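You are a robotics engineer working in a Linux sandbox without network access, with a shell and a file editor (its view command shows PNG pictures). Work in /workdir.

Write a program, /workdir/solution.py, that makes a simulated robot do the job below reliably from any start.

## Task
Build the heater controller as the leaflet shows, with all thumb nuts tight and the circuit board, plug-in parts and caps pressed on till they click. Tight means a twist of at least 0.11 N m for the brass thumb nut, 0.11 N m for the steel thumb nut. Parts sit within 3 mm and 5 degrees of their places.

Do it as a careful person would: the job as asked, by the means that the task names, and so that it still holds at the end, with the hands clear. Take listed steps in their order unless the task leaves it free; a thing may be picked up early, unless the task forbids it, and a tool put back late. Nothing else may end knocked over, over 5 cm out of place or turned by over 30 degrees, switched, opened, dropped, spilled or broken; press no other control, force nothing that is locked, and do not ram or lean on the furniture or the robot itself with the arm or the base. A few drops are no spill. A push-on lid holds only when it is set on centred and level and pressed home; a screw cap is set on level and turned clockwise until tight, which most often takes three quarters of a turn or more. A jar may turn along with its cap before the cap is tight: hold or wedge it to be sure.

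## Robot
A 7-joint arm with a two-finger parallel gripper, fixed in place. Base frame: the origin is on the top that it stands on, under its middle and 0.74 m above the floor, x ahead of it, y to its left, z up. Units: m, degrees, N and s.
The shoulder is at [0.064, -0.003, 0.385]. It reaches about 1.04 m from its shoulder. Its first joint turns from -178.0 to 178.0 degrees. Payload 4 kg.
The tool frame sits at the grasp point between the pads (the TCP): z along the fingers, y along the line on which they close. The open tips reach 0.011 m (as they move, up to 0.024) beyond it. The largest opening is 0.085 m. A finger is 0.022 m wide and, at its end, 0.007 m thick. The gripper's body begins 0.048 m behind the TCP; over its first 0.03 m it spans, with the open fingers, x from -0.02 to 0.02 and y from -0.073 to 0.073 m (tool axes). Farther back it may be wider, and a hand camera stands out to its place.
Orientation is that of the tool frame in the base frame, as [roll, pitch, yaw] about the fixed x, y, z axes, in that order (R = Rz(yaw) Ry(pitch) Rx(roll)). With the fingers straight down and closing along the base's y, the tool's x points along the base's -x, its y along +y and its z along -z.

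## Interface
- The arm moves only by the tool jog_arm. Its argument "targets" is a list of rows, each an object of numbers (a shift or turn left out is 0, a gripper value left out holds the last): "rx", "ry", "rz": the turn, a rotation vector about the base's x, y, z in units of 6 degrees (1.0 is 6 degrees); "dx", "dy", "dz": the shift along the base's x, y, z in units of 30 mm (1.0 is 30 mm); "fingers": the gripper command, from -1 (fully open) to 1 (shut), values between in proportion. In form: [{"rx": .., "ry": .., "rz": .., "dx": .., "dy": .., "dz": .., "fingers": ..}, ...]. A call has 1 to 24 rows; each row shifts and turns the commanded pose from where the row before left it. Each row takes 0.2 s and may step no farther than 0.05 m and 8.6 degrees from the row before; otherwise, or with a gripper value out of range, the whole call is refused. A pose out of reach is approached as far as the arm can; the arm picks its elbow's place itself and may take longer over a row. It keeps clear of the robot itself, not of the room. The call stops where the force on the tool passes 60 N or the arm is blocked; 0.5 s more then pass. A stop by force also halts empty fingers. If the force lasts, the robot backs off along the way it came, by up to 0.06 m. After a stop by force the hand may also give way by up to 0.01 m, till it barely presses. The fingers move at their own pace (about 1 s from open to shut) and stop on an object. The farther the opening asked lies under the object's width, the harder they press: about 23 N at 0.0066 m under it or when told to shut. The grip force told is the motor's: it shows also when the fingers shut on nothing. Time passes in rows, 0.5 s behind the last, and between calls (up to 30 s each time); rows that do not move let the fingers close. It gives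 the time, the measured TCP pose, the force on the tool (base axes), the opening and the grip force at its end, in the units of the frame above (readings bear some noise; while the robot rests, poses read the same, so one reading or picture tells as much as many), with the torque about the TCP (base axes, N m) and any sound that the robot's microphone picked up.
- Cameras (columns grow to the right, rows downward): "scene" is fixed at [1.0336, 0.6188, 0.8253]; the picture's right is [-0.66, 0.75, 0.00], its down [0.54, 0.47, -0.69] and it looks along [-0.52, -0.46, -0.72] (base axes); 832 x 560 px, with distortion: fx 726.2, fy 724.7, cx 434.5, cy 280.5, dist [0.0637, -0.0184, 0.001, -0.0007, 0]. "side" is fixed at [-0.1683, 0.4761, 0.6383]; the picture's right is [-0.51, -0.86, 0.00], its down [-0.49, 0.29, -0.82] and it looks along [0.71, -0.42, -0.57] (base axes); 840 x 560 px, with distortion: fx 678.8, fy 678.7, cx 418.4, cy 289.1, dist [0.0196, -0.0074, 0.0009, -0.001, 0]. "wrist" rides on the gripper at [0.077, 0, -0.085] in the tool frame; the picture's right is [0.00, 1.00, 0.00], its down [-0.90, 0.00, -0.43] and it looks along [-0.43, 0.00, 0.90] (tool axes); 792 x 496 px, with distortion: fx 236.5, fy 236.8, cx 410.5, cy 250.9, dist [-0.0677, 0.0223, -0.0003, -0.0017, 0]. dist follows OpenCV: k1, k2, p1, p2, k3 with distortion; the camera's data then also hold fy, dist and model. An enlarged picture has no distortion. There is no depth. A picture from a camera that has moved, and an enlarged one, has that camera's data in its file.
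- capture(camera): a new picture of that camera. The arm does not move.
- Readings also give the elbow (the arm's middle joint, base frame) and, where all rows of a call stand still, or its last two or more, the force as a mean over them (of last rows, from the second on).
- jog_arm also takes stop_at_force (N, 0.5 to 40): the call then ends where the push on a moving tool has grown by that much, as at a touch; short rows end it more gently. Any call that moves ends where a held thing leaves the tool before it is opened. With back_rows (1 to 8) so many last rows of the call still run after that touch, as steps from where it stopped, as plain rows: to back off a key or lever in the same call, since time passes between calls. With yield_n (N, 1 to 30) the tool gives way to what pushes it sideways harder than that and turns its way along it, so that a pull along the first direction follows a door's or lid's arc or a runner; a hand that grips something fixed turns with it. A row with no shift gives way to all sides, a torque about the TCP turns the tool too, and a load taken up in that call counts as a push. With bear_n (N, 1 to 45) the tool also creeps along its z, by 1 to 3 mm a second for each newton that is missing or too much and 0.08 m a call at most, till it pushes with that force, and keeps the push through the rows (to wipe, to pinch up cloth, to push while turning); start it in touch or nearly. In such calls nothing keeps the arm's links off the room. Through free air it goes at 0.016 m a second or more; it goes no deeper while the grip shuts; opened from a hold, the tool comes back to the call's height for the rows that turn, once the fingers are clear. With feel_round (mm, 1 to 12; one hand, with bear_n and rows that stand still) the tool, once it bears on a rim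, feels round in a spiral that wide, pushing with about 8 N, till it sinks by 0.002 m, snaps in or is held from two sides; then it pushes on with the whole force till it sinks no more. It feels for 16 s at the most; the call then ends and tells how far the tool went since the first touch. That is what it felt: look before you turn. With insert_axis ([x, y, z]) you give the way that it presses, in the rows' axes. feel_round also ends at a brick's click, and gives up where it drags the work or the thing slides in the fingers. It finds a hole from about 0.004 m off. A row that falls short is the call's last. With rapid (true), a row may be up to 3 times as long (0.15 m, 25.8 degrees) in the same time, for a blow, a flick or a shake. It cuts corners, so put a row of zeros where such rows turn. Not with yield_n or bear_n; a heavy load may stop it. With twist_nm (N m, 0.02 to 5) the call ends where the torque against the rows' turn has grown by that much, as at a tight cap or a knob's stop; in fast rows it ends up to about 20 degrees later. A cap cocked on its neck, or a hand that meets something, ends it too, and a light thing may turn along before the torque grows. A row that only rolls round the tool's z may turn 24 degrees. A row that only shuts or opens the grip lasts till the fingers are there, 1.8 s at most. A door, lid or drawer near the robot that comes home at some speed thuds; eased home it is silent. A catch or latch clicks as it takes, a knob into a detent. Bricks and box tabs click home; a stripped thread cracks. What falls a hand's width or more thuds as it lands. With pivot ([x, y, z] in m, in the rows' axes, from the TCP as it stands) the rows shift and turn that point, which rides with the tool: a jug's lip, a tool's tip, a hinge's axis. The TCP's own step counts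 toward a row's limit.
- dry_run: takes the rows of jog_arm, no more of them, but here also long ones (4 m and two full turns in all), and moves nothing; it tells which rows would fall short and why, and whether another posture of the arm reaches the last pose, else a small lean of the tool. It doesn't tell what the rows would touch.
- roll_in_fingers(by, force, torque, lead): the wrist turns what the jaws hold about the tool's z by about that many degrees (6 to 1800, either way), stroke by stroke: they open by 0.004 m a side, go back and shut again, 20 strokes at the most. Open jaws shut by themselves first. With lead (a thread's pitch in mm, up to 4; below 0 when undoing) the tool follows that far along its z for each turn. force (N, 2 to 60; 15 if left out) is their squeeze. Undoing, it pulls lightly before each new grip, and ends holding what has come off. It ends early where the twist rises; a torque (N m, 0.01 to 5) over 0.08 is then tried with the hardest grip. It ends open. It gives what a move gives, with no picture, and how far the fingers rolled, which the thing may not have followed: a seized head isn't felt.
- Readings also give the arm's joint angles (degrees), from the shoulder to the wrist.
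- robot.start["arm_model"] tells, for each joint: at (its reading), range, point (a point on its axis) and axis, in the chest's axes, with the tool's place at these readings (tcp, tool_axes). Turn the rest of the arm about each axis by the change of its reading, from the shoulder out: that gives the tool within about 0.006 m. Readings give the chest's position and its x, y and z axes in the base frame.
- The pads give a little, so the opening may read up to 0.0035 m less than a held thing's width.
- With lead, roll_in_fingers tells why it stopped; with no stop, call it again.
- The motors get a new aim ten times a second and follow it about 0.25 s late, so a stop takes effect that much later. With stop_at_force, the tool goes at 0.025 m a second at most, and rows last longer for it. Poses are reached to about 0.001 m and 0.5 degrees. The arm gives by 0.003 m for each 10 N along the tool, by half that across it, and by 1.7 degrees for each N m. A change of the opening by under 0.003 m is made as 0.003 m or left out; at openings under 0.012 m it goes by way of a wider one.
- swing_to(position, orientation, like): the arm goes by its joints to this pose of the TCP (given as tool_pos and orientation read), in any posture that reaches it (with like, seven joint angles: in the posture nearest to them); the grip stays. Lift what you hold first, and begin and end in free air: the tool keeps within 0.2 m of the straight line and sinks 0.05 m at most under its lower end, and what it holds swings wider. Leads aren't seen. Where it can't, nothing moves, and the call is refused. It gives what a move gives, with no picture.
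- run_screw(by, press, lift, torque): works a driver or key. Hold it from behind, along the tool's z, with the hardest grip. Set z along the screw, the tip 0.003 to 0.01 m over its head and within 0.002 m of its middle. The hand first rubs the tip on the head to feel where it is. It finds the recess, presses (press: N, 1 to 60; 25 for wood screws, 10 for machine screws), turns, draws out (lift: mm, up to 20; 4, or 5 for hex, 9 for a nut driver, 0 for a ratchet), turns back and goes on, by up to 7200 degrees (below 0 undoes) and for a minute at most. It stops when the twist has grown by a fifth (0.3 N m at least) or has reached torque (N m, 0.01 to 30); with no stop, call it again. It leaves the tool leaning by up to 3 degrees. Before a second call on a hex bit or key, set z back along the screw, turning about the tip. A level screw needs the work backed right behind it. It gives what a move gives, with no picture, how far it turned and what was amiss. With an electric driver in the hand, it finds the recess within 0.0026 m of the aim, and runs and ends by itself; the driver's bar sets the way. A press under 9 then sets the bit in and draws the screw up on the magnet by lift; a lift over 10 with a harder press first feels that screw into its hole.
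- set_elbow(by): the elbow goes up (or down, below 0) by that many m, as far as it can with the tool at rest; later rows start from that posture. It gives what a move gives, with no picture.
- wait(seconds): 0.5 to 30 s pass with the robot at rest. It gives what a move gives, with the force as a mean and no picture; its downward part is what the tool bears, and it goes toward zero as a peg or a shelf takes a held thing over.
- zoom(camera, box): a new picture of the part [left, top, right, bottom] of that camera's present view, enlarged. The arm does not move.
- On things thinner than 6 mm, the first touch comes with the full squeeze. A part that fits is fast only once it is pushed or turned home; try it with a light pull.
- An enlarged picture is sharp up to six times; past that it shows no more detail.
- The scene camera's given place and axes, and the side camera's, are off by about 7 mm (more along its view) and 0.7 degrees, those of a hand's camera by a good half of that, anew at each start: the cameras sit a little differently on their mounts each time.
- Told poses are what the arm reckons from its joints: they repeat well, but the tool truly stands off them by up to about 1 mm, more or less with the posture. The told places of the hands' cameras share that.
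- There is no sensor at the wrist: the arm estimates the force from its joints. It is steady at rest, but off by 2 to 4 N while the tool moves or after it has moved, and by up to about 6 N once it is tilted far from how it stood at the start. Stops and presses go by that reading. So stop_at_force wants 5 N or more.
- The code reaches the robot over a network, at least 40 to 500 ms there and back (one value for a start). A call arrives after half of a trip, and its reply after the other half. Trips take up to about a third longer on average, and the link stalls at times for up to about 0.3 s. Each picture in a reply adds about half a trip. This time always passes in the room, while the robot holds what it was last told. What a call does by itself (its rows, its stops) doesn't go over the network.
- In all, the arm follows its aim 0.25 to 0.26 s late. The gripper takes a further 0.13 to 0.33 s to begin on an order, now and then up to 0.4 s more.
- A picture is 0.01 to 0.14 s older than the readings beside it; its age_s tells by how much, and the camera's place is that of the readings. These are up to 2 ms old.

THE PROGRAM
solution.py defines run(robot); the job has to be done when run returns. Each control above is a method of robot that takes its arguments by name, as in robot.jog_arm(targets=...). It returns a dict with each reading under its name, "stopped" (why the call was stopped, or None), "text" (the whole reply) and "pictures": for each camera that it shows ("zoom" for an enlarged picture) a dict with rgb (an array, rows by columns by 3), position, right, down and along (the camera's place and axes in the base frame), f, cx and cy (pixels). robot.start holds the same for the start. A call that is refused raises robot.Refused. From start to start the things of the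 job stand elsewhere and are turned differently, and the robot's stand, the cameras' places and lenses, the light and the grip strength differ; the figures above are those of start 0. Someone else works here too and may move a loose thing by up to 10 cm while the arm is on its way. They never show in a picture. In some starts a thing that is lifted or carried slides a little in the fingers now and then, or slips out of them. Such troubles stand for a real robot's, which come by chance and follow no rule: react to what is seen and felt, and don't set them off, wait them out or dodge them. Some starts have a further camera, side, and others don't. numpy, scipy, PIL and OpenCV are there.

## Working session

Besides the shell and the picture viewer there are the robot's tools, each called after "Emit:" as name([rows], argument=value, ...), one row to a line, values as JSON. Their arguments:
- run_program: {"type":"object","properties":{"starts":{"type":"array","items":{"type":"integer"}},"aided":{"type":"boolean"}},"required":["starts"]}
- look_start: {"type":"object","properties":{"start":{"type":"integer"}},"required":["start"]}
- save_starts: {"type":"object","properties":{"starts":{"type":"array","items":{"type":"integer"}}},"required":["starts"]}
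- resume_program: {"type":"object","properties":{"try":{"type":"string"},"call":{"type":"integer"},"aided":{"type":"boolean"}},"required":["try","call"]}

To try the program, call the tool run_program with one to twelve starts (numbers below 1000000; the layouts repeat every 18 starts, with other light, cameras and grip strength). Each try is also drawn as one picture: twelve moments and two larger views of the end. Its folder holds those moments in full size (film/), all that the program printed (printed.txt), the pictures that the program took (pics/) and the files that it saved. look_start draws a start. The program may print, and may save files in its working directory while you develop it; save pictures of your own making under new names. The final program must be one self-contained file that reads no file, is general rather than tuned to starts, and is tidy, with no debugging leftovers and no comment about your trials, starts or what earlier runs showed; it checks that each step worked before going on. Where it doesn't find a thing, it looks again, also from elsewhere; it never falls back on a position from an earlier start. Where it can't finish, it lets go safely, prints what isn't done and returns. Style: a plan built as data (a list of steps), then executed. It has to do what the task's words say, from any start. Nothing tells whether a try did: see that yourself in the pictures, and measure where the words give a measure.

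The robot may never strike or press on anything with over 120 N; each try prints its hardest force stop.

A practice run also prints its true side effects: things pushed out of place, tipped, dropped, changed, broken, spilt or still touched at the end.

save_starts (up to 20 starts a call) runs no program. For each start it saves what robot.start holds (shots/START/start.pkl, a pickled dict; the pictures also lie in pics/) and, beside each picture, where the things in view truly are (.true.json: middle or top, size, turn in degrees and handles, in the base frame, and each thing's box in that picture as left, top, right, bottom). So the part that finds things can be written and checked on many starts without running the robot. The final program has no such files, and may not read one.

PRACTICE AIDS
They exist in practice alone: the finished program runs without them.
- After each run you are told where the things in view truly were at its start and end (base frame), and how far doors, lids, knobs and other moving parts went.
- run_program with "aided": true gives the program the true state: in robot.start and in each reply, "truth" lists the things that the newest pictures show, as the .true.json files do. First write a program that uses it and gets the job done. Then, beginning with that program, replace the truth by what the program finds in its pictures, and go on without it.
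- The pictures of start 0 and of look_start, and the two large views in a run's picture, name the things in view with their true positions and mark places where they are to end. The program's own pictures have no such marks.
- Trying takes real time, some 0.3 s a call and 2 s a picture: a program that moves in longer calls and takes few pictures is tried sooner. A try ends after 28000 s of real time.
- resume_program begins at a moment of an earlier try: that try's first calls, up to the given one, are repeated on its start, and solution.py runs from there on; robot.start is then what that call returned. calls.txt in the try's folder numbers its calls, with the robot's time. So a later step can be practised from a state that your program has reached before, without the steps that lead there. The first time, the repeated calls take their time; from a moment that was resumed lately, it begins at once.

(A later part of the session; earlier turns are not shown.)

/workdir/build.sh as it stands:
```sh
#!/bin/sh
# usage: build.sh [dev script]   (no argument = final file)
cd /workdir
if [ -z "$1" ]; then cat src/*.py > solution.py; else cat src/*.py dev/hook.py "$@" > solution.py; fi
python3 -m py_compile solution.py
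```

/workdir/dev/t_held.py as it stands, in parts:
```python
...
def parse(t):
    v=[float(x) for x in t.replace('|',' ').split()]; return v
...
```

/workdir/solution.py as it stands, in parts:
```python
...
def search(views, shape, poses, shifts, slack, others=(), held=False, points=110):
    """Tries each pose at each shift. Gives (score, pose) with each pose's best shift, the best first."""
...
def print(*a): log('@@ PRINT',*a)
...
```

```bash
cd /workdir; cat src/50_bench.py
```

```text
# --------------------------------------------------------------------------------- the work place

FREE_AIR = 0.025
BENCH_PLACES = [(x, 0.13) for x in (-0.3, -0.1, 0.1, 0.3)] + [(x, -0.07) for x in (0.3, 0.1, -0.1, -0.3)]
OUTER_PLACES = [(-0.32, -0.22), (0.32, -0.22)]
ROUND_ABOUT = np.array([(0, 0), (0.07, 0), (-0.035, 0.06), (-0.035, -0.06)])
SURE_ENOUGH, QUITE_SURE = 0.48, 0.65    # shares of a part's edges that show where they should
LAYERS = (10, 24, 46, 68)           # heights over the mat at which to look for a part, mm


@dataclass(eq=False)
class Part(Body):
    """One of the kit's parts; its pose is None while it isn't known."""
    name: str = ""
    started: bool = False           # it stands on its stud or in its socket, but isn't fast yet
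    seated: bool = False
    oriented: bool = True           # it is known which way round it is
    score: float = 0.0              # how well its edges matched when it was last seen closely
    doubted: np.ndarray = None      # where it last failed to show from right above
    haunt: np.ndarray = None        # where on the bench it was last thought to be
    searches: int = 0               # how often the whole bench has been searched for it in vain

    @property
    def kind(self):
        return KINDS[self.name]

    @property
    def guises(self):
        """The poses that fit the part equally: a panel without a mark has no top."""
        return [self.pose @ flip for flip in FLIPS[:2 if self.kind.is_panel and not self.kind.mark else 1]]


class Workplace:
    """What the robot knows of its bench, and how it gets about there."""

    def __init__(self, robot, names):
        self.hand, self.arm = Hand(robot), Arm(robot.start)
        self.chassis, self.bench = Body(chassis_shape(), None), Body(bench_shape(), None)
        self.parts = [Part(KINDS[name].shape, None, name=name) for name in names]
        self.fixtures, self.walls, self.feet, self.gains = [], [], [], np.ones(3)
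        self.misses = []            # poses of the hand that were tried in vain

    @property
    def held(self):
        return next((part for part in self.parts if part.held), None)

    @property
    def level(self):
        """The height of the mat's top."""
        return self.bench.pose[2, 3] + MAT_TOP * MM

    @property
    def firm(self):
        """The things whose places are not in doubt."""
        return self.fixtures + [part for part in self.parts if part.seated]

    @property
    def riders(self):
        """The chassis and all that sits on it."""
        return [self.chassis] + [part for part in self.parts if part.seated]

    def failures(self, body):
        """How often the hand has come in vain to where this body is."""
        return sum(gaps(tool[None, :3, 3], [body])[0] < 0.025 for tool in self.misses)

    def obstacles(self, *but):
        placed = [part for part in self.parts if part.pose is not None and not part.held]
        return [body for body in self.fixtures + placed if body not in but]

    def balls(self, opening):
        """The hand with what it holds, as balls in the tool's frame."""
        if self.held is None:
            return hand_balls(opening)
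        points = apply(self.held.pose, np.vstack([self.held.shape.corners, self.held.shape.edges[::5, :3]]))
        return np.vstack([hand_balls(opening), np.column_stack([points, np.zeros(len(points))])])

    def gap(self, angles, balls):
        tool = self.arm.forward(angles)[0]
        return clearance(np.vstack([moved(tool, balls), self.arm.forearm_balls(angles)]), self.obstacles() + self.walls)

    def in_free_air(self, pose, angles, balls):
        """The pose, raised until the hand is well clear of everything: (gap, pose, angles)."""
        best = self.gap(angles, balls), pose, angles
        for height in (0.02, 0.04, 0.07):
            raised = self.arm.refine(shift(z=height) @ pose, angles) if best[0] < FREE_AIR else None
            if raised is not None and self.arm.strain(raised) < np.inf and self.gap(raised, balls) > best[0] + 0.003:
                best = self.gap(raised, balls), shift(z=height) @ pose, raised
        return best

    def swing(self, goal, angles):
        """Swings the arm into this posture; where the robot refuses, in stages, and else by straight moves."""
        hand = self.hand
        for share in (1, 0.8, 1, 0.5, 1, 0.3, 1):
            stop = hand.angles + share * (angles - hand.angles)
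            with suppress(NoWay):
                stopped = hand.swing(goal if share == 1 else self.arm.forward(stop)[0], stop)
                if stopped or share == 1:
                    return stopped
        stops = [self.arm.forward(stop)[0] for stop in np.linspace(hand.angles, angles, 6)[1:-1]] + [goal]
        if not any(hand.move(stop) for stop in stops) and apart(hand.tool, goal)[0] > 0.005:
            raise NoWay("the arm can't reach its goal")
        return hand.reply["stopped"]

    def routes(self, start, end):
        """Ways by the joints from one posture to another: straight, with the arm lifted, and by other detours."""
        def stops(least):
            return np.linspace(start, end, int(np.degrees(np.abs(end - start)[:6].max()) / 50) + least)

        def along_line(offset):
            tools = [arm.forward(stop)[0] for stop in stops(4)]
            line = np.linspace(tools[0][:3, 3], tools[-1][:3, 3], len(tools)) + offset
            return [arm.refine(frame(point, tool[:3, :3]), stop) for point, tool, stop in zip(line, tools, stops(4))]

        def overhead(height):
            first, *_, last = way = along_line(height * UP)
            if first is None or last is None:
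                return way
            upright = [np.r_[stop[0], np.radians([5, 0, 85]), stop[4:]] for stop in (first, last)]
            return [first, *np.linspace(*upright, len(way) - 1), last]

        arm, lifted, chance = self.arm, np.radians([0, -1, 0, 0, 0, 0, 0]), np.random.default_rng(0)
        yield [start, *stops(2)[1:-1], end]
        yield from ([start, *(stops(3)[1:-1] + degrees * lifted), end] for degrees in (8, 16))
        yield from ([start, *(stops(3) + degrees * lifted), end] for degrees in (12, 25, 40))
        for way in itertools.chain(map(along_line, np.outer((0.04, 0.1, 0.18), UP)), map(overhead, (0.1, 0.2)),
                                   map(along_line, chance.normal(0.13 * UP, 0.07, (60, 3))),
                                   (stops(3) + detour for detour in chance.normal(0, 0.25, (60, 7)))):
            if all(stop is not None and arm.within_limits(stop) for stop in way):
                yield [start, *way, end]

    def travel(self, goal, angles):
        """Rises clear, swings over by the joints along a clear way, and sinks to the goal."""
        if angles is None:
            raise NoWay("the place is out of reach")
        hand, balls = self.hand, self.balls(self.hand.width)
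        first_gap, first, start = self.in_free_air(hand.aim, hand.angles, balls)
        last_gap, last, end = self.in_free_air(goal, angles, balls)
        needed = min(FREE_AIR, first_gap - 0.003, last_gap - 0.003)
        for route in self.routes(start, end):
            path = np.vstack([np.linspace(a, b, 12) for a, b in zip(route, route[1:])])
            if all(self.gap(each, balls) >= needed for each in path):
                break
        else:
            raise NoWay("there is no clear way for the arm")
        stopped = first is not hand.aim and hand.move(first, 0.012)
        for stop in route[1:]:
            stopped = stopped or self.swing(last if stop is end else self.arm.forward(stop)[0], stop)
        if stopped or last is not goal and hand.move(goal, 0.012):
            raise Trouble(f"the arm was stopped on its way ({hand.reply['stopped']})")

    def viewpoint(self, target, distance, yaws, tilts=(0, 15, 30, -15, -30), bias=12):
        """The easiest pose that has the target that far from the camera, bias degrees off the fingers' way."""
        balls, best = self.balls(self.hand.width), (np.inf, None, None)
        sight = self.hand.mount[:3, 3] + distance * turn("y", -bias)[:3, 2]
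        for (rank, yaw), tilt in itertools.product(enumerate(yaws), tilts):
            pose = shift(*target) @ hand_down(yaw, tilt) @ shift(*-sight)
            cost = 4 * rank + abs(tilt - tilts[0])
            strain, angles = self.arm.posture([pose]) if cost < best[0] else (np.inf, None)
            if cost + strain < best[0] and self.gap(angles, balls) > 0.025:
                best = cost + strain, pose, angles
        if best[1] is None:
            raise NoWay("there is no place to look from")
        return best[1:]

    def outward(self, point):
        """Yaws for the hand at a point, with the camera away from the arm's column first."""
        bearing = np.degrees(np.arctan2(*(point[:2] - self.arm.shoulder[:2])[::-1]))
        return bearing + np.array([0, 40, -40, 80, -80, 120, -120, 160, -160])

    def find_chassis(self):
        """Finds the chassis in the first pictures, or else in new ones from high above."""
        pictures = self.hand.robot.start["pictures"]
        sightings = [find_chassis(View(pictures["wrist"]).on_hand(MOUNT, OPEN))]
        if sightings[0][0] < 0.5:
            sightings += [find_chassis(View(pictures[name])) for name in pictures if name != "wrist"]
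        for bearing in (0, -45, 45, -90, 90):
            if max(score for score, _ in sightings) >= 0.5:
                break
            self.hand.rise(0.45 - self.hand.tool[2, 3])
            overview = turn("z", bearing) @ shift(0.45, 0, 0.45) @ hand_down(0, 15)
            self.travel(overview, self.arm.posture([overview])[1])
            sightings.append(find_chassis(self.hand.look()))
        score, pose = max(sightings, key=lambda sighting: sighting[0])
        if score < 0.5:
            raise Trouble("the chassis was not found")
        self.anchor(shift(*pose[:2, 3], (MAT_THICKNESS - MAT_TOP) * MM) @ turn("z", heading(pose)))

    def anchor(self, pose):
        """Sets the chassis and the bench's fixed things round it."""
        self.chassis.pose = self.bench.pose = pose
        self.fixtures = [self.chassis, self.bench, Body(holders_shape(), pose),
                         Body(leaflet_shape(), pose @ LEAFLET_PLACE), Body(stand_shape(), IDENTITY)]
        self.walls = [Body(walls_shape(), pose)]

    def displace_chassis(self, change):
        for body in self.riders:
            body.pose = change @ body.pose

    def follow_chassis(self, views):
        """Notes where the fixed cameras show the chassis, which stands loose."""
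        others = self.obstacles(self.chassis) + [part for part in self.parts if part.held]
        seen, sigma = Body(self.chassis.shape, self.chassis.pose), spread(1, 0.02, 0.01, 0.4)
        if not views or refine(views, seen, sigma, others, 0.002) < 0.35:
            views = [self.hand.look()] + self.hand.watch(seen.corners, 0.11)
            others, stayed = [body for body in others if body not in self.riders], Body(seen.shape, self.chassis.pose)
            turned = [self.chassis.pose @ turn("z", yaw) for yaw in np.arange(-30, 31, 1.5)]
            seen.pose = search(views, seen.shape, turned, grid(0.11, 0.002), 0.003, points=150)[0][1]
            if refine(views, seen, 5 * sigma, others, 0.003) < max(0.2, 1.5 * match(views, stayed, others)[0]):
                return
        self.displace_chassis(seen.pose @ np.linalg.inv(self.chassis.pose))

    def sighted(self, body, views, *screens):
        """Where the hand camera shows a body, which the arm's small errors put a little off its true place."""
        seen = Body(body.shape, body.pose)
        refine(views, seen, spread(0.7, 0.3, 0.03, 0.1), [*screens] + self.obstacles(body, *screens), 0.0015)
        return seen.pose

    def calibrate(self):
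        """Looks at the chassis from all sides to learn its exact place and how the cameras sit."""
        views, overviews, hand, chassis = [], [], self.hand, self.chassis
        middle = apply(chassis.pose, [0, 0, 25 * MM])
        bearing = self.outward(middle)[0]
        hand.grip(0.06)
        overviews.append(hand.watch(chassis.corners, 0.035))
        for yaw, tilt in ((135, 0), (45, 20), (-45, -5), (-135, 15), (0, 0)):
            self.travel(*self.viewpoint(middle, 0.24, bearing + yaw + np.array([0, 15, -15]), (tilt, tilt + 10, 0)))
            views.append(hand.look(chassis.corners, 0.012))
            overviews.append(hand.watch(chassis.corners, 0.035))
        pads = [hand.look(apply(hand.tool, views[-1].hand.shape.corners[[0, 7, 80, 87]]), 0.012)]
        hand.mount = calibrate(views, pads, chassis, [sight_chassis([view], chassis, 0.021)[1] for view in views])
        if match(views, chassis)[0] < 0.5:
            raise Trouble("the chassis does not look as it should")
        self.anchor(chassis.pose)
        for name, pictures in zip(list(hand.outlooks), zip(*overviews)):
            score, pose = sight_chassis(pictures, chassis, 0.04)
            hand.outlooks[name] = chassis.pose @ inverse(pose) @ hand.outlooks[name]
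            if score < 0.3:
                del hand.outlooks[name]

    def levels(self, spot, kind, others):
        """The heights of the surfaces under this spot on which a part may lie."""
        heights, around = spot[2] - np.arange(-4, 26, 0.5) * MM, np.array([-0.01, 0, 0.01])
        inside = (gaps(lattice(spot[0] + around, spot[1] + around, heights), others) < 0).reshape(9, -1)
        levels = []
        for height in np.sort(heights[inside.argmax(1)][inside.any(1) & ~inside[:, 0]]):
            if not levels or height > levels[-1] + 0.003:
                levels.append(height)
        return levels + [level + kind.perch_height for level in levels[:1] if kind.perch]

    def sweep(self, places, side=0):
        """Pictures from high above these places of the bench."""
        views = []
        self.hand.grip(OPEN)
        for x, y in places:
            spot = apply(self.bench.pose, [x, y, MAT_TOP * MM])
            with suppress(NoWay):
                self.travel(*self.viewpoint(spot, 0.33, np.roll(self.outward(spot), -side), bias=6))
                views.append(self.hand.look(spot[None], 0.15))
        return views

    def top_view(self, views, height):
        top = TopView(views, self.bench.pose, self.gains, height)
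        for body in self.obstacles(self.bench):
            top.cover(body, all_of_it=False)
        return top

    def at_spots(self, views, top, kind, count):
        """How a part of this kind would lie at each of its likeliest spots: (score, pose)."""
        others = self.obstacles()
        for rank, spot in enumerate(top.spots(kind, count)):
            showing = [view for view in views if view.inside(view.project(spot), 3)] or views
            if levels := self.levels(spot, kind, others):
                score, pose = recognise(showing, kind, spot, levels, others, thorough=False)
                shown = match(showing, Body(kind.shape, pose), others)[1]
                yield score * min(1.0, shown / 160) ** 0.4 * 0.96 ** rank, pose

    def to_brink(self, point):
        """How far inside the table's edge a point is."""
        return np.min(np.array(TABLE_HIGH) * MM - apply(inverse(self.bench.pose), point)[:2])

    def has_colour(self, views, kind, pose, others):
        """Whether a part in this pose shows its kind's colour. A black face that is turned up mirrors the light."""
        colour = "glossy black" if kind.colour == "black" and abs(pose[2, 1]) > 0.5 else kind.colour
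        return colour_share(views, Body(kind.shape, pose), colour, self.gains, others) >= kind.tint

    def sifted(self, views, kind, found):
        """The poses among those found that may be real, the likeliest first."""
        others, poses = self.obstacles(self.bench), []
        for score, pose in sorted(found, key=lambda result: -result[0]):
            body = Body(kind.shape, pose)
            if (score > 0.26 and self.to_brink(body.middle) > -0.003 and self.has_colour(views, kind, pose, others)
                    and not body.clashes(others + [Body(kind.shape, other) for other in poses])):
                poses.append(pose)
        return poses

    def leads(self, views, kind, near):
        """Where these views may show a lost part: round their first one's middle if near, and else anywhere."""
        if not kind.is_panel:
            found = [each for height in LAYERS for each in self.at_spots(views, self.top_view(views, height), kind, 6)]
            yield from self.sifted(views, kind, found)[:4]
            return
        standing = find_panels(views, kind, self.bench.pose, self.obstacles())
        yield from self.sifted(views, kind, [each for each in standing if each[0] > 0.45])[:2]
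        for first in views[:1] if near else views:
            nearest = sorted(views, key=lambda view: np.linalg.norm(view.eye - first.eye))[:4]
            found = find_fallen(nearest, kind, first.at_height(first.size / 2, self.level), 0.11, self.obstacles())
            yield from self.sifted(nearest, kind, [each for each in found if near or each[0] > 0.5])[:3]

    def survey(self):
        """Looks over the whole bench and notes where each part seems to be."""
        views = self.sweep(BENCH_PLACES)
        self.gains = white_balance(views, self.bench.pose)
        top = self.top_view(views, LAYERS[0])
        top.cover(Body(Shape(3.0).solid(0, 0, 0, 20, 190, 130), self.chassis.pose))
        for name, kind in KINDS.items():
            parts = [part for part in self.parts if part.name == name]
            found = (find_panels(views, kind, self.bench.pose, self.obstacles()) if kind.is_panel
                     else self.at_spots(views, top, kind, len(parts) + 5))
            for part, pose in zip(parts, self.sifted(views, kind, found)):
                part.pose = pose
                top.cover(part)
                if kind.perch:
                    under = shift(*pose[:2, 3], self.level + kind.perch_height) @ turn("z", heading(pose))
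                    self.fixtures.append(Body(kind.perch, under))
                if kind.is_panel:
                    part.pose = pose @ turn("z", 180 * round(heading(inverse(self.chassis.pose) @ pose) / 180))
                    under = shift(*pose[:2, 3], self.level) @ turn("z", heading(pose))
                    self.feet.append(Body(feet_shape(kind.shape), under))
                    self.fixtures.append(self.feet[-1])
                    top.cover(self.feet[-1])

    def vantage(self, body, earlier, facing=None):
        """A pose from which the body shows well: from another side than in the earlier views, or from that side."""
        balls, others, best = self.balls(OPEN), self.obstacles(body), (np.inf, None, None)
        points, middle = body.middle + 0.7 * (body.corners[:8] - body.middle), body.middle
        for distance, tilt, yaw in itertools.product((0.18, 0.23), (0, 15, -15, 30, -30), self.outward(middle)):
            sight = self.hand.mount[:3, 3] + (distance + 0.6 * body.shape.radius) * turn("y", -28)[:3, 2]
            pose = shift(*middle) @ hand_down(yaw, tilt) @ shift(*-sight)
            eye = apply(pose, self.hand.mount[:3, 3])
            angles = [np.degrees(np.arccos(unit(eye - middle) @ unit(view.eye - middle))) for view in earlier]
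            cost = 0.3 * abs(tilt) + 200 * (distance - 0.18) + sum(max(45 - angle, 0) for angle in angles)
            cost += 0 if facing is None else 200 * max(0.6 - unit(eye - middle) @ facing, 0)
            if cost < best[0]:
                hidden = np.any([other.shape.hides(apply(inverse(other.pose), points), apply(inverse(other.pose), eye),
                                                   -MM) for other in others], axis=0)
                strain, joints = self.arm.posture([pose])
                cost += 80 * hidden.mean() + 0.5 * strain
                if cost < best[0] and self.gap(joints, balls) > 0.02:
                    best = cost, pose, joints
        if best[1] is None:
            raise NoWay("there is no place to look from")
        return best[1:]

    def close_ups(self, body, sides=(None, None)):
        views = []
        self.hand.grip(OPEN)
        for facing in sides:
            self.travel(*self.vantage(body, views, facing))
            views.append(self.hand.look(body.corners, 0.018))
        return views

    def fit_panel(self, part, views, others):
        """Settles how a panel stands or lies and, if its mark shows from any side, which way round it is."""
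        score, loose = settle(views, part, others), Body(part.shape, part.pose)
        if score < 0.7:
            refine(views, loose, spread(3, 3, 4, 4), others, 0.006)
            score, part.pose = max((score, part.pose), (settle(views, loose, others), loose.pose),
                                   key=lambda result: result[0])
        sheet = part.shape.middle + lattice(np.linspace(-0.85, 0.85, 19), [0], np.linspace(-1, 1, 7)) * part.shape.half
        sunk = gaps(apply(part.pose, sheet), self.firm).min() < -0.003
        score *= 0 if sunk else min(1.0, 1.6 * match(views, part, others)[1] / (match(views, part)[1] + 1))
        if part.kind.mark and score > 0.45:
            if not part.oriented:
                faces = [face for face in (part.pose[:3, 1], -part.pose[:3, 1]) if face[2] > -0.4]
                views = views + self.close_ups(part, faces)
            plainness, pose = find_mark(views, part.kind, part.pose, others)
            if plainness > 0.55:
                part.pose, part.oriented = pose, True
        return score

    def inspect(self, part):
        """Looks closely from two sides, settles how the part lies and tells whether it is there."""
        others, kind, spot = self.obstacles(part), part.kind, part.middle
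        views = self.close_ups(part)
        if kind.is_panel:
            part.score = self.fit_panel(part, views, others)
        else:
            part.score = refine(views, part, spread(3, 3, 6, 6), others, 0.003)
            if part.score < 0.7 or kind.is_small:
                levels = self.levels(spot, kind, others) or [self.level]
                part.score, part.pose = max((part.score, part.pose), recognise(views, kind, spot, levels, others),
                                            key=lambda result: result[0])
        large = [other for other in self.obstacles(part, *self.firm) if not other.kind.is_small]
        return (part.score >= SURE_ENOUGH and self.has_colour(views, kind, part.pose, others)
                and not part.clashes([body for body in self.firm if body is not self.bench])
                and not any(part.clashes([other]) and match(views, other, others)[0] > 0.6 for other in large))

    def guesses(self, part):
        """Gives the part each pose that it may have: its last, those seen round there and then anywhere.

        With each it tells how well a close look must bear it out to end the search.
        """
        if part.pose is not None:
            part.haunt = apply(inverse(self.bench.pose), part.middle)[:2]
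            yield SURE_ENOUGH
        rounds = [] if part.haunt is None else [(part.haunt + ROUND_ABOUT, 0, True)]
        for places, side, near in rounds + [(BENCH_PLACES, 0, False), (BENCH_PLACES + OUTER_PLACES, 3, False)]:
            part.pose = None
            views = self.sweep(places, side)
            for part.pose in self.leads(views, part.kind, near) if views else ():
                part.oriented = not part.kind.mark
                yield QUITE_SURE
                part.pose = None

    def locate(self, part):
        """Makes sure of the part's place. A sighting counts the less, the more grips have failed there."""
        sightings = []
        for needed in self.guesses(part):
            with suppress(NoWay):
                if self.inspect(part):
                    sightings.append((part.score - 0.06 * self.failures(part), part.pose, part.score, part.oriented))
                    if sightings[-1][0] >= needed:
                        break
        if not sightings:
            part.searches += 1
            raise Trouble(f"the {part.name} was not found")
        _, part.pose, part.score, part.oriented = max(sightings, key=lambda sighting: sighting[0])
        for other in self.obstacles(part, *self.firm):
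            if other.clashes([part]) or part.clashes([other]):
                other.pose = None

    def check_neighbours(self, part):
        """Looks closely at the loose parts that seem to be in this part's way. Tells if there were any."""
        near = [other for other in self.parts if other in self.obstacles(part) and other.score == 0
                and gaps(other.corners, [part]).min() < 0.03]
        for other in near:
            if other.pose is not None and not self.inspect(other):
                other.pose = None
        return bool(near)

    def empty_feet(self, part):
        panels = [other for other in self.parts if other in self.obstacles(part) and other.kind.is_panel]
        return [feet for feet in self.feet if all(apart(feet.pose, other.pose)[0] > 0.02 for other in panels)]

    def measure_feet(self, part):
        """Looks closely at the wooden feet that stand empty, so that a panel can be stood in one of them."""
        for feet in self.empty_feet(part):
            with suppress(NoWay):
                views, others = self.close_ups(feet), self.obstacles(feet)
                turned = [feet.pose @ turn("z", yaw) for yaw in np.arange(-2, 2.1, 0.5)]
                seen = Body(feet.shape, search(views, feet.shape, turned, grid(0.007, 0.0005), 0.001, others)[0][1])
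                if refine(views, seen, spread(1, 0.3, 0.1, 0.5), others, 0.001) > 0.35:
                    feet.pose = seen.pose
```

```bash
cd /workdir; ./build.sh && awk 'length>120' solution.py | wc -l; wc solution.py; python3 - <<'E'
import ast,re
src=open('solution.py').read()
tree=ast.parse(src)
names=set()
for n in ast.walk(tree):
    if isinstance(n,(ast.FunctionDef,ast.ClassDef)): names.add(n.name)
for n in tree.body:
    if isinstance(n,ast.Assign):
        for t in ast.walk(n.targets[0]):
            if isinstance(t,ast.Name): names.add(t.id)
    if isinstance(n,(ast.Import,ast.ImportFrom)):
        for a in n.names: names.add(a.asname or a.name)
print('unused:',[k for k in names if len(re.findall(r'\b'+k+r'\b',src))<2])
print([l for l in src.splitlines() if re.search(r'open\(|truth|imwrite|pickle|print\(|start ?\d|\brun \d',l)])
E
cp solution.py /tmp/final_028.py; md5sum solution.py
```

```text
0
  2409  15527 127654 solution.py
unused: []
['                print(f"Trouble: {trouble}.")', '        print(f"Trouble: {trouble}.")', '    print(f"Not done: {\', \'.join(missing)}." if missing else "The heater controller is built.")']
59fdd32096a1c7aefdfde3900591dc35  solution.py
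```

Emit:
run_program(starts=[116,117,118,119,120,121,122,123], aided=false)

```text
start 116: the program ran to its end; ended at 2428 s after 1031 calls; force stops 0; side effects: none; picture: runs/028_start116/film.png
truly, at the start (base frame, m): gold heat sink middle [0.872, 0.214, 0.017], turned 171.0 degrees; white relay middle [0.716, 0.129, 0.021], turned 52.0 degrees; silver socket panel middle [0.287, -0.001, 0.036], turned 180.0 degrees; black mains panel middle [0.287, -0.059, 0.036], turned 180.0 degrees; teal vent panel middle [0.307, 0.106, 0.036], turned 180.0 degrees; teal vent panel middle [0.267, 0.053, 0.036], turned 180.0 degrees; black controller lid middle [0.76, 0.005, 0.027], turned 180.0 degrees; brass thumb nut middle [0.399, 0.231, 0.017], turned 142.0 degrees; brass thumb nut middle [0.184, 0.233, 0.017], turned -32.0 degrees; green circuit board middle [0.322, 0.18, 0.024], turned 180.0 degrees; red fuse middle [0.536, 0.231, 0.018], turned 0.0 degrees; blue timer module middle [0.693, 0.218, 0.018], turned 151.0 degrees; yellow capacitor middle [0.61, 0.127, 0.018], turned -177.0 degrees; purple sensor module middle [0.55, 0.194, 0.018], turned -77.0 degrees; steel thumb nut middle [0.153, 0.19, 0.008], turned -81.0 degrees; steel thumb nut middle [0.247, 0.253, 0.008], turned 175.0 degrees
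truly, at the end (base frame, m): gold heat sink middle [0.573, 0.04, 0.024], turned -180.0 degrees; white relay middle [0.573, 0.039, 0.04], turned 0.0 degrees; silver socket panel middle [0.522, 0.102, 0.043], turned -180.0 degrees; black mains panel middle [0.522, -0.022, 0.043], turned 180.0 degrees; teal vent panel middle [0.433, 0.04, 0.043], turned 90.0 degrees; teal vent panel middle [0.613, 0.04, 0.043], turned -90.0 degrees; black controller lid middle [0.523, 0.04, 0.076], turned -180.0 degrees; brass thumb nut middle [0.573, 0.016, 0.056], turned -54.0 degrees; brass thumb nut middle [0.573, 0.064, 0.056], turned -71.0 degrees; green circuit board middle [0.493, 0.02, 0.031], turned 180.0 degrees; red fuse middle [0.524, 0.02, 0.042], turned 180.0 degrees; blue timer module middle [0.503, 0.02, 0.042], turned 0.0 degrees; yellow capacitor middle [0.482, 0.02, 0.042], turned 0.0 degrees; purple sensor module middle [0.461, 0.02, 0.042], turned 0.0 degrees; steel thumb nut middle [0.611, 0.099, 0.076], turned -152.0 degrees; steel thumb nut middle [0.434, -0.019, 0.076], turned -146.0 degrees
Trouble: the yellow plug has slipped out.
Trouble: the vent panel has slipped out.
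Trouble: the arm was stopped on its way (the held thing left the tool; the commanded pose is now the measured one).
The heater controller is built.

start 117: the program ran to its end; ended at 3078 s after 1061 calls; force stops 0; side effects: none; picture: runs/028_start117/film.png
truly, at the start (base frame, m): gold heat sink middle [0.658, -0.633, 0.017], turned -180.0 degrees; white relay middle [0.599, -0.515, 0.021], turned -32.0 degrees; silver socket panel middle [0.131, -0.345, 0.036], turned 135.0 degrees; black mains panel middle [0.091, -0.386, 0.036], turned 135.0 degrees; teal vent panel middle [0.221, -0.284, 0.036], turned 135.0 degrees; teal vent panel middle [0.156, -0.293, 0.036], turned 135.0 degrees; black controller lid middle [0.47, -0.675, 0.027], turned 135.0 degrees; brass thumb nut middle [0.014, -0.306, 0.017], turned 117.0 degrees; brass thumb nut middle [0.036, -0.246, 0.008], turned 44.0 degrees; green circuit board middle [0.284, -0.242, 0.024], turned 135.0 degrees; red fuse middle [0.526, -0.534, 0.018], turned -144.0 degrees; blue timer module middle [0.379, -0.339, 0.018], turned -75.0 degrees; yellow capacitor middle [0.466, -0.466, 0.018], turned -16.0 degrees; purple sensor module middle [0.572, -0.427, 0.007], turned 85.0 degrees; steel thumb nut middle [0.348, -0.376, 0.017], turned -164.0 degrees; steel thumb nut middle [0.273, -0.124, 0.008], turned 130.0 degrees
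truly, at the end (base frame, m): gold heat sink middle [0.362, -0.519, 0.024], turned -45.0 degrees; white relay middle [0.362, -0.519, 0.04], turned -45.0 degrees; silver socket panel middle [0.372, -0.438, 0.043], turned 135.0 degrees; black mains panel middle [0.283, -0.526, 0.043], turned 135.0 degrees; teal vent panel middle [0.264, -0.418, 0.043], turned 45.0 degrees; teal vent panel middle [0.39, -0.546, 0.043], turned -135.0 degrees; black controller lid middle [0.327, -0.483, 0.076], turned 135.0 degrees; brass thumb nut middle [0.379, -0.501, 0.056], turned 27.0 degrees; brass thumb nut middle [0.345, -0.535, 0.056], turned -132.0 degrees; green circuit board middle [0.292, -0.475, 0.031], turned 135.0 degrees; red fuse middle [0.314, -0.498, 0.042], turned 135.0 degrees; blue timer module middle [0.299, -0.483, 0.042], turned 134.0 degrees; yellow capacitor middle [0.284, -0.468, 0.042], turned 134.0 degrees; purple sensor module middle [0.269, -0.453, 0.042], turned 134.0 degrees; steel thumb nut middle [0.431, -0.504, 0.076], turned 123.0 degrees; steel thumb nut middle [0.222, -0.461, 0.076], turned -140.0 degrees
The heater controller is built.

start 118: the program ran to its end; ended at 3348 s after 1413 calls; force stops 0; side effects: none; picture: runs/028_start118/film.png
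truly, at the start (base frame, m): gold heat sink middle [0.8, -0.372, 0.017], turned -90.0 degrees; white relay middle [0.674, -0.354, 0.021], turned -174.0 degrees; silver socket panel middle [0.273, -0.133, 0.036], turned 135.0 degrees; black mains panel middle [0.232, -0.174, 0.036], turned 135.0 degrees; teal vent panel middle [0.363, -0.071, 0.036], turned 135.0 degrees; teal vent panel middle [0.297, -0.081, 0.036], turned 135.0 degrees; black controller lid middle [0.612, -0.463, 0.027], turned 135.0 degrees; brass thumb nut middle [0.507, -0.166, 0.017], turned 9.0 degrees; brass thumb nut middle [0.51, -0.019, 0.008], turned -43.0 degrees; green circuit board middle [0.426, -0.03, 0.024], turned 135.0 degrees; red fuse middle [0.714, -0.297, 0.018], turned 129.0 degrees; blue timer module middle [0.602, -0.271, 0.018], turned -145.0 degrees; yellow capacitor middle [0.628, -0.308, 0.018], turned -125.0 degrees; purple sensor module middle [0.574, -0.195, 0.018], turned -25.0 degrees; steel thumb nut middle [0.196, -0.204, 0.017], turned -84.0 degrees; steel thumb nut middle [0.26, 0.003, 0.017], turned 90.0 degrees
truly, at the end (base frame, m): gold heat sink middle [0.504, -0.304, 0.024], turned -45.0 degrees; white relay middle [0.503, -0.305, 0.04], turned -45.0 degrees; silver socket panel middle [0.513, -0.226, 0.043], turned 135.0 degrees; black mains panel middle [0.425, -0.314, 0.043], turned 135.0 degrees; teal vent panel middle [0.405, -0.206, 0.043], turned -135.0 degrees; teal vent panel middle [0.532, -0.334, 0.043], turned 45.0 degrees; black controller lid middle [0.469, -0.269, 0.076], turned 135.0 degrees; brass thumb nut middle [0.487, -0.322, 0.056], turned -95.0 degrees; brass thumb nut middle [0.521, -0.288, 0.056], turned -138.0 degrees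; green circuit board middle [0.433, -0.263, 0.031], turned 135.0 degrees; red fuse middle [0.456, -0.285, 0.042], turned -44.0 degrees; blue timer module middle [0.441, -0.27, 0.042], turned -45.0 degrees; yellow capacitor middle [0.426, -0.255, 0.042], turned -44.0 degrees; purple sensor module middle [0.411, -0.241, 0.042], turned -44.0 degrees; steel thumb nut middle [0.573, -0.291, 0.076], turned -166.0 degrees; steel thumb nut middle [0.364, -0.249, 0.076], turned -93.0 degrees
Trouble: the place is out of reach.
Trouble: the yellow plug does not sit right.
Trouble: the yellow plug is stuck.
Trouble: the yellow plug does not sit right.
Trouble: the black panel does not sit right.
Trouble: the black panel does not sit right.
Trouble: the vent panel does not sit right.
The heater controller is built.

start 119: the program ran to its end; ended at 2830 s after 1049 calls; force stops 0; side effects: none; picture: runs/028_start119/film.png
truly, at the start (base frame, m): gold heat sink middle [0.547, -0.188, 0.015], turned -38.0 degrees; white relay middle [0.605, -0.089, 0.021], turned 68.0 degrees; silver socket panel middle [0.399, 0.413, 0.036], turned 90.0 degrees; black mains panel middle [0.341, 0.413, 0.036], turned 90.0 degrees; teal vent panel middle [0.506, 0.393, 0.036], turned 90.0 degrees; teal vent panel middle [0.453, 0.433, 0.036], turned 90.0 degrees; black controller lid middle [0.405, -0.06, 0.027], turned 90.0 degrees; brass thumb nut middle [0.652, 0.261, 0.008], turned -93.0 degrees; brass thumb nut middle [0.476, 0.521, 0.017], turned 17.0 degrees; green circuit board middle [0.58, 0.378, 0.024], turned 90.0 degrees; red fuse middle [0.654, 0.398, 0.009], turned 0.0 degrees; blue timer module middle [0.535, -0.029, 0.018], turned -142.0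 degrees; yellow capacitor middle [0.637, 0.106, 0.018], turned 6.0 degrees; purple sensor module middle [0.543, 0.036, 0.018], turned -179.0 degrees; steel thumb nut middle [0.53, 0.247, 0.017], turned -178.0 degrees; steel thumb nut middle [0.282, 0.441, 0.017], turned 143.0 degrees
truly, at the end (base frame, m): gold heat sink middle [0.439, 0.127, 0.024], turned -90.0 degrees; white relay middle [0.44, 0.127, 0.04], turned 90.0 degrees; silver socket panel middle [0.503, 0.177, 0.043], turned 90.0 degrees; black mains panel middle [0.377, 0.177, 0.043], turned 90.0 degrees; teal vent panel middle [0.44, 0.267, 0.043], turned -180.0 degrees; teal vent panel middle [0.44, 0.088, 0.043], turned 0.0 degrees; black controller lid middle [0.439, 0.177, 0.076], turned 90.0 degrees; brass thumb nut middle [0.416, 0.127, 0.056], turned -166.0 degrees; brass thumb nut middle [0.464, 0.127, 0.056], turned 88.0 degrees; green circuit board middle [0.42, 0.207, 0.031], turned 90.0 degrees; red fuse middle [0.42, 0.176, 0.042], turned 90.0 degrees; blue timer module middle [0.42, 0.197, 0.042], turned 90.0 degrees; yellow capacitor middle [0.42, 0.218, 0.042], turned 90.0 degrees; purple sensor module middle [0.42, 0.239, 0.042], turned 90.0 degrees; steel thumb nut middle [0.38, 0.266, 0.076], turned 96.0 degrees; steel thumb nut middle [0.499, 0.088, 0.076], turned -47.0 degrees
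Trouble: the circuit board has slipped out.
The heater controller is built.

start 120: the program ran to its end; ended at 2868 s after 1131 calls; force stops 0; side effects: none; picture: runs/028_start120/film.png
truly, at the start (base frame, m): gold heat sink middle [0.847, 0.295, 0.017], turned 55.0 degrees; white relay middle [0.753, 0.233, 0.021], turned -10.0 degrees; silver socket panel middle [0.287, 0.099, 0.036], turned -180.0 degrees; black mains panel middle [0.287, 0.041, 0.036], turned -180.0 degrees; teal vent panel middle [0.307, 0.206, 0.036], turned -180.0 degrees; teal vent panel middle [0.267, 0.153, 0.036], turned -180.0 degrees; black controller lid middle [0.76, 0.105, 0.027], turned -180.0 degrees; brass thumb nut middle [0.396, 0.2, 0.017], turned 137.0 degrees; brass thumb nut middle [0.251, 0.24, 0.017], turned 126.0 degrees; green circuit board middle [0.322, 0.28, 0.024], turned -180.0 degrees; red fuse middle [0.563, 0.244, 0.018], turned 113.0 degrees; blue timer module middle [0.713, 0.323, 0.018], turned -98.0 degrees; yellow capacitor middle [0.665, 0.328, 0.018], turned -14.0 degrees; purple sensor module middle [0.48, 0.257, 0.018], turned -105.0 degrees; steel thumb nut middle [0.552, 0.303, 0.017], turned 32.0 degrees; steel thumb nut middle [0.37, 0.15, 0.017], turned -158.0 degrees
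truly, at the end (base frame, m): gold heat sink middle [0.573, 0.139, 0.024], turned 0.0 degrees; white relay middle [0.573, 0.139, 0.04], turned 180.0 degrees; silver socket panel middle [0.523, 0.202, 0.043], turned 180.0 degrees; black mains panel middle [0.522, 0.078, 0.043], turned 180.0 degrees; teal vent panel middle [0.432, 0.14, 0.043], turned -90.0 degrees; teal vent panel middle [0.612, 0.14, 0.043], turned -90.0 degrees; black controller lid middle [0.522, 0.139, 0.076], turned 180.0 degrees; brass thumb nut middle [0.572, 0.163, 0.056], turned -179.0 degrees; brass thumb nut middle [0.572, 0.115, 0.056], turned -59.0 degrees; green circuit board middle [0.492, 0.12, 0.031], turned 180.0 degrees; red fuse middle [0.524, 0.12, 0.042], turned 0.0 degrees; blue timer module middle [0.503, 0.12, 0.042], turned 180.0 degrees; yellow capacitor middle [0.482, 0.12, 0.042], turned 0.0 degrees; purple sensor module middle [0.461, 0.12, 0.042], turned 180.0 degrees; steel thumb nut middle [0.433, 0.081, 0.076], turned 148.0 degrees; steel thumb nut middle [0.612, 0.198, 0.076], turned 77.0 degrees
Trouble: the relay is no longer where it was.
Trouble: the relay has slipped out.
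Trouble: the circuit board has slipped out.
Trouble: the arm was stopped on its way (the held thing left the tool; the commanded pose is now the measured one).
Trouble: the vent panel does not sit right.
Trouble: the vent panel does not sit right.
Trouble: the arm was stopped on its way (the held thing left the tool; the commanded pose is now the measured one).
The heater controller is built.

start 121: the program ran to its end; ended at 2706 s after 1040 calls; force stops 0; side effects: none; picture: runs/028_start121/film.png
truly, at the start (base frame, m): gold heat sink middle [0.864, 0.281, 0.017], turned 57.0 degrees; white relay middle [0.668, 0.226, 0.021], turned -92.0 degrees; silver socket panel middle [0.287, 0.099, 0.036], turned -180.0 degrees; black mains panel middle [0.287, 0.041, 0.036], turned -180.0 degrees; teal vent panel middle [0.307, 0.206, 0.036], turned -180.0 degrees; teal vent panel middle [0.267, 0.153, 0.036], turned -180.0 degrees; black controller lid middle [0.76, 0.105, 0.027], turned -180.0 degrees; brass thumb nut middle [0.148, 0.139, 0.008], turned -100.0 degrees; brass thumb nut middle [0.204, 0.2, 0.017], turned -91.0 degrees; green circuit board middle [0.322, 0.28, 0.024], turned -180.0 degrees; red fuse middle [0.507, 0.296, 0.018], turned 101.0 degrees; blue timer module middle [0.652, 0.352, 0.007], turned 81.0 degrees; yellow capacitor middle [0.556, 0.32, 0.018], turned -166.0 degrees; purple sensor module middle [0.715, 0.316, 0.018], turned 90.0 degrees; steel thumb nut middle [0.429, 0.242, 0.017], turned -60.0 degrees; steel thumb nut middle [0.271, -0.006, 0.017], turned -132.0 degrees
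truly, at the end (base frame, m): gold heat sink middle [0.572, 0.14, 0.024], turned 0.0 degrees; white relay middle [0.572, 0.14, 0.04], turned -180.0 degrees; silver socket panel middle [0.522, 0.202, 0.043], turned -180.0 degrees; black mains panel middle [0.522, 0.078, 0.043], turned 180.0 degrees; teal vent panel middle [0.433, 0.14, 0.043], turned -90.0 degrees; teal vent panel middle [0.613, 0.14, 0.043], turned -90.0 degrees; black controller lid middle [0.523, 0.139, 0.076], turned -180.0 degrees; brass thumb nut middle [0.572, 0.116, 0.056], turned -82.0 degrees; brass thumb nut middle [0.572, 0.164, 0.056], turned -134.0 degrees; green circuit board middle [0.492, 0.12, 0.031], turned -180.0 degrees; red fuse middle [0.524, 0.12, 0.042], turned -180.0 degrees; blue timer module middle [0.503, 0.12, 0.042], turned -180.0 degrees; yellow capacitor middle [0.482, 0.12, 0.042], turned 180.0 degrees; purple sensor module middle [0.461, 0.12, 0.042], turned 180.0 degrees; steel thumb nut middle [0.434, 0.081, 0.076], turned -48.0 degrees; steel thumb nut middle [0.611, 0.199, 0.076], turned -52.0 degrees
Trouble: the arm was stopped on its way (the held thing left the tool; the commanded pose is now the measured one).
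The heater controller is built.

start 122: the program ran to its end; ended at 2395 s after 936 calls; force stops 0; side effects: none; picture: runs/028_start122/film.png
truly, at the start (base frame, m): gold heat sink middle [0.802, -0.435, 0.017], turned 52.0 degrees; white relay middle [0.67, -0.346, 0.021], turned -89.0 degrees; silver socket panel middle [0.273, -0.133, 0.036], turned 135.0 degrees; black mains panel middle [0.232, -0.174, 0.036], turned 135.0 degrees; teal vent panel middle [0.363, -0.071, 0.036], turned 135.0 degrees; teal vent panel middle [0.297, -0.081, 0.036], turned 135.0 degrees; black controller lid middle [0.612, -0.463, 0.027], turned 135.0 degrees; brass thumb nut middle [0.279, 0.014, 0.017], turned 47.0 degrees; brass thumb nut middle [0.367, 0.015, 0.017], turned 28.0 degrees; green circuit board middle [0.426, -0.03, 0.024], turned 135.0 degrees; red fuse middle [0.604, -0.149, 0.018], turned 177.0 degrees; blue timer module middle [0.435, -0.121, 0.018], turned 46.0 degrees; yellow capacitor middle [0.611, -0.301, 0.018], turned -69.0 degrees; purple sensor module middle [0.488, -0.069, 0.018], turned -115.0 degrees; steel thumb nut middle [0.533, -0.086, 0.017], turned 85.0 degrees; steel thumb nut middle [0.4, -0.156, 0.017], turned 10.0 degrees
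truly, at the end (base frame, m): gold heat sink middle [0.504, -0.306, 0.024], turned 135.0 degrees; white relay middle [0.504, -0.306, 0.04], turned 135.0 degrees; silver socket panel middle [0.513, -0.226, 0.043], turned 135.0 degrees; black mains panel middle [0.424, -0.314, 0.043], turned 135.0 degrees; teal vent panel middle [0.532, -0.335, 0.043], turned -135.0 degrees; teal vent panel middle [0.405, -0.206, 0.043], turned -135.0 degrees; black controller lid middle [0.469, -0.271, 0.076], turned 135.0 degrees; brass thumb nut middle [0.521, -0.289, 0.056], turned 105.0 degrees; brass thumb nut middle [0.487, -0.323, 0.056], turned 4.0 degrees; green circuit board middle [0.433, -0.263, 0.031], turned 135.0 degrees; red fuse middle [0.455, -0.286, 0.042], turned 135.0 degrees; blue timer module middle [0.44, -0.271, 0.042], turned -45.0 degrees; yellow capacitor middle [0.426, -0.256, 0.042], turned -44.0 degrees; purple sensor module middle [0.411, -0.241, 0.042], turned 135.0 degrees; steel thumb nut middle [0.364, -0.249, 0.076], turned 7.0 degrees; steel thumb nut middle [0.573, -0.292, 0.076], turned -162.0 degrees
The heater controller is built.

start 123: the program ran to its end; ended at 2472 s after 1041 calls; force stops 0; side effects: none; picture: runs/028_start123/film.png
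truly, at the start (base frame, m): gold heat sink middle [0.839, 0.299, 0.017], turned 49.0 degrees; white relay middle [0.621, 0.335, 0.021], turned 78.0 degrees; silver socket panel middle [0.287, 0.099, 0.036], turned -180.0 degrees; black mains panel middle [0.287, 0.041, 0.036], turned -180.0 degrees; teal vent panel middle [0.307, 0.206, 0.036], turned -180.0 degrees; teal vent panel middle [0.267, 0.153, 0.036], turned -180.0 degrees; black controller lid middle [0.76, 0.105, 0.027], turned -180.0 degrees; brass thumb nut middle [0.428, 0.235, 0.017], turned -21.0 degrees; brass thumb nut middle [0.174, 0.305, 0.017], turned 55.0 degrees; green circuit board middle [0.322, 0.28, 0.024], turned -180.0 degrees; red fuse middle [0.515, 0.044, 0.018], turned 161.0 degrees; blue timer module middle [0.744, 0.304, 0.018], turned -152.0 degrees; yellow capacitor middle [0.492, 0.248, 0.018], turned -91.0 degrees; purple sensor module middle [0.693, 0.323, 0.018], turned 106.0 degrees; steel thumb nut middle [0.178, 0.066, 0.017], turned -153.0 degrees; steel thumb nut middle [0.135, 0.171, 0.006], turned -130.0 degrees
truly, at the end (base frame, m): gold heat sink middle [0.572, 0.14, 0.024], turned 0.0 degrees; white relay middle [0.572, 0.139, 0.04], turned 0.0 degrees; silver socket panel middle [0.522, 0.202, 0.043], turned -180.0 degrees; black mains panel middle [0.521, 0.078, 0.043], turned -180.0 degrees; teal vent panel middle [0.612, 0.139, 0.043], turned -90.0 degrees; teal vent panel middle [0.432, 0.139, 0.043], turned -90.0 degrees; black controller lid middle [0.522, 0.139, 0.076], turned 180.0 degrees; brass thumb nut middle [0.572, 0.164, 0.056], turned 16.0 degrees; brass thumb nut middle [0.572, 0.116, 0.056], turned -157.0 degrees; green circuit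 board middle [0.492, 0.12, 0.031], turned 180.0 degrees; red fuse middle [0.523, 0.12, 0.042], turned 0.0 degrees; blue timer module middle [0.502, 0.12, 0.042], turned 0.0 degrees; yellow capacitor middle [0.481, 0.12, 0.042], turned 0.0 degrees; purple sensor module middle [0.46, 0.12, 0.042], turned 179.0 degrees; steel thumb nut middle [0.433, 0.081, 0.076], turned 31.0 degrees; steel thumb nut middle [0.611, 0.198, 0.076], turned -21.0 degrees
The heater controller is built.
```

```bash
cd /workdir; ls runs/028_start118; python3 - <<'E'
from PIL import Image
import glob
ims=[]
for s in range(116,124):
    im=Image.open(f'runs/028_start{s}/film.png').convert('RGB')
    ims.append(im.crop((640,600,1280,1000)))
W,H=ims[0].size
sheet=Image.new('RGB',(W*3,H*3))
for i,im in enumerate(ims): sheet.paste(im,((i%3)*W,(i//3)*H))
sheet.save('/tmp/sheet.png')
E
head -c 1500 runs/028_start118/calls.txt; echo; grep -n -i -E "thud|crack|knock|clatter" runs/028_*/calls.txt | cut -c1-260 | head -40
```

```text
calls.txt
film
film.png
pics
printed.txt
solution.py
1 2.2 s jog_arm
2 2.3 s zoom
3 2.5 s zoom
4 17.3 s swing_to
5 17.4 s zoom
6 17.6 s zoom
7 17.8 s zoom
8 20.8 s swing_to
9 20.9 s zoom
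10 21.1 s zoom
11 21.4 s zoom
12 29.4 s swing_to
13 29.5 s zoom
14 29.7 s zoom
15 29.9 s zoom
16 36.1 s swing_to
17 36.3 s zoom
18 36.5 s zoom
19 36.7 s zoom
20 44.9 s swing_to
21 45.0 s zoom
22 45.2 s zoom
23 45.5 s zoom
24 45.7 s zoom
25 51.5 s jog_arm
26 54.2 s swing_to
27 54.3 s zoom
28 56.3 s swing_to
29 56.4 s zoom
30 59.0 s swing_to
31 59.1 s zoom
32 60.7 s swing_to
33 60.9 s zoom
34 63.1 s swing_to
35 63.2 s zoom
36 65.5 s swing_to
37 65.6 s zoom
38 68.2 s swing_to
39 68.3 s zoom
40 69.7 s swing_to
41 69.8 s zoom
42 100.7 s jog_arm
43 104.0 s swing_to
44 106.4 s swing_to
45 106.5 s zoom
46 114.0 s swing_to
47 114.1 s zoom
48 117.2 s jog_arm
49 126.8 s swing_to
50 126.9 s zoom
51 128.2 s jog_arm
52 129.8 s jog_arm
53 131.7 s jog_arm
54 136.3 s jog_arm
55 136.4 s zoom
56 137.7 s swing_to
57 137.9 s zoom
58 139.2 s jog_arm
59 141.2 s jog_arm
60 142.0 s jog_arm
61 143.2 s jog_arm
62 145.4 s jog_arm
63 146.8 s jog_arm
64 150.0 s swing_to
65 150.1 s zoom
66 157.6 s swing_to
67 157.8 s zoom
68 160.8 s jog_arm
69 170.4 s swing_to
70 170.5 s zoom
71 171.8 s jog_arm
72 173.4 s jog_arm
73 175.4 s jog_arm
74 179.8 s jog_arm
75 179.9 s zoom
76 182.5 s swing_to
77 184.5 s swing_to
78 186.7 s swing_to
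79 187.7 s jog_arm
80 187.8 s zoom
81 188.0 s zoom
82 188.3 s zoom
83 189.0 s zoom
84 191.2 s jog_arm
85 191.4 s zoom
86 191.6 s zoom
87 191.7 s zoom
88
```

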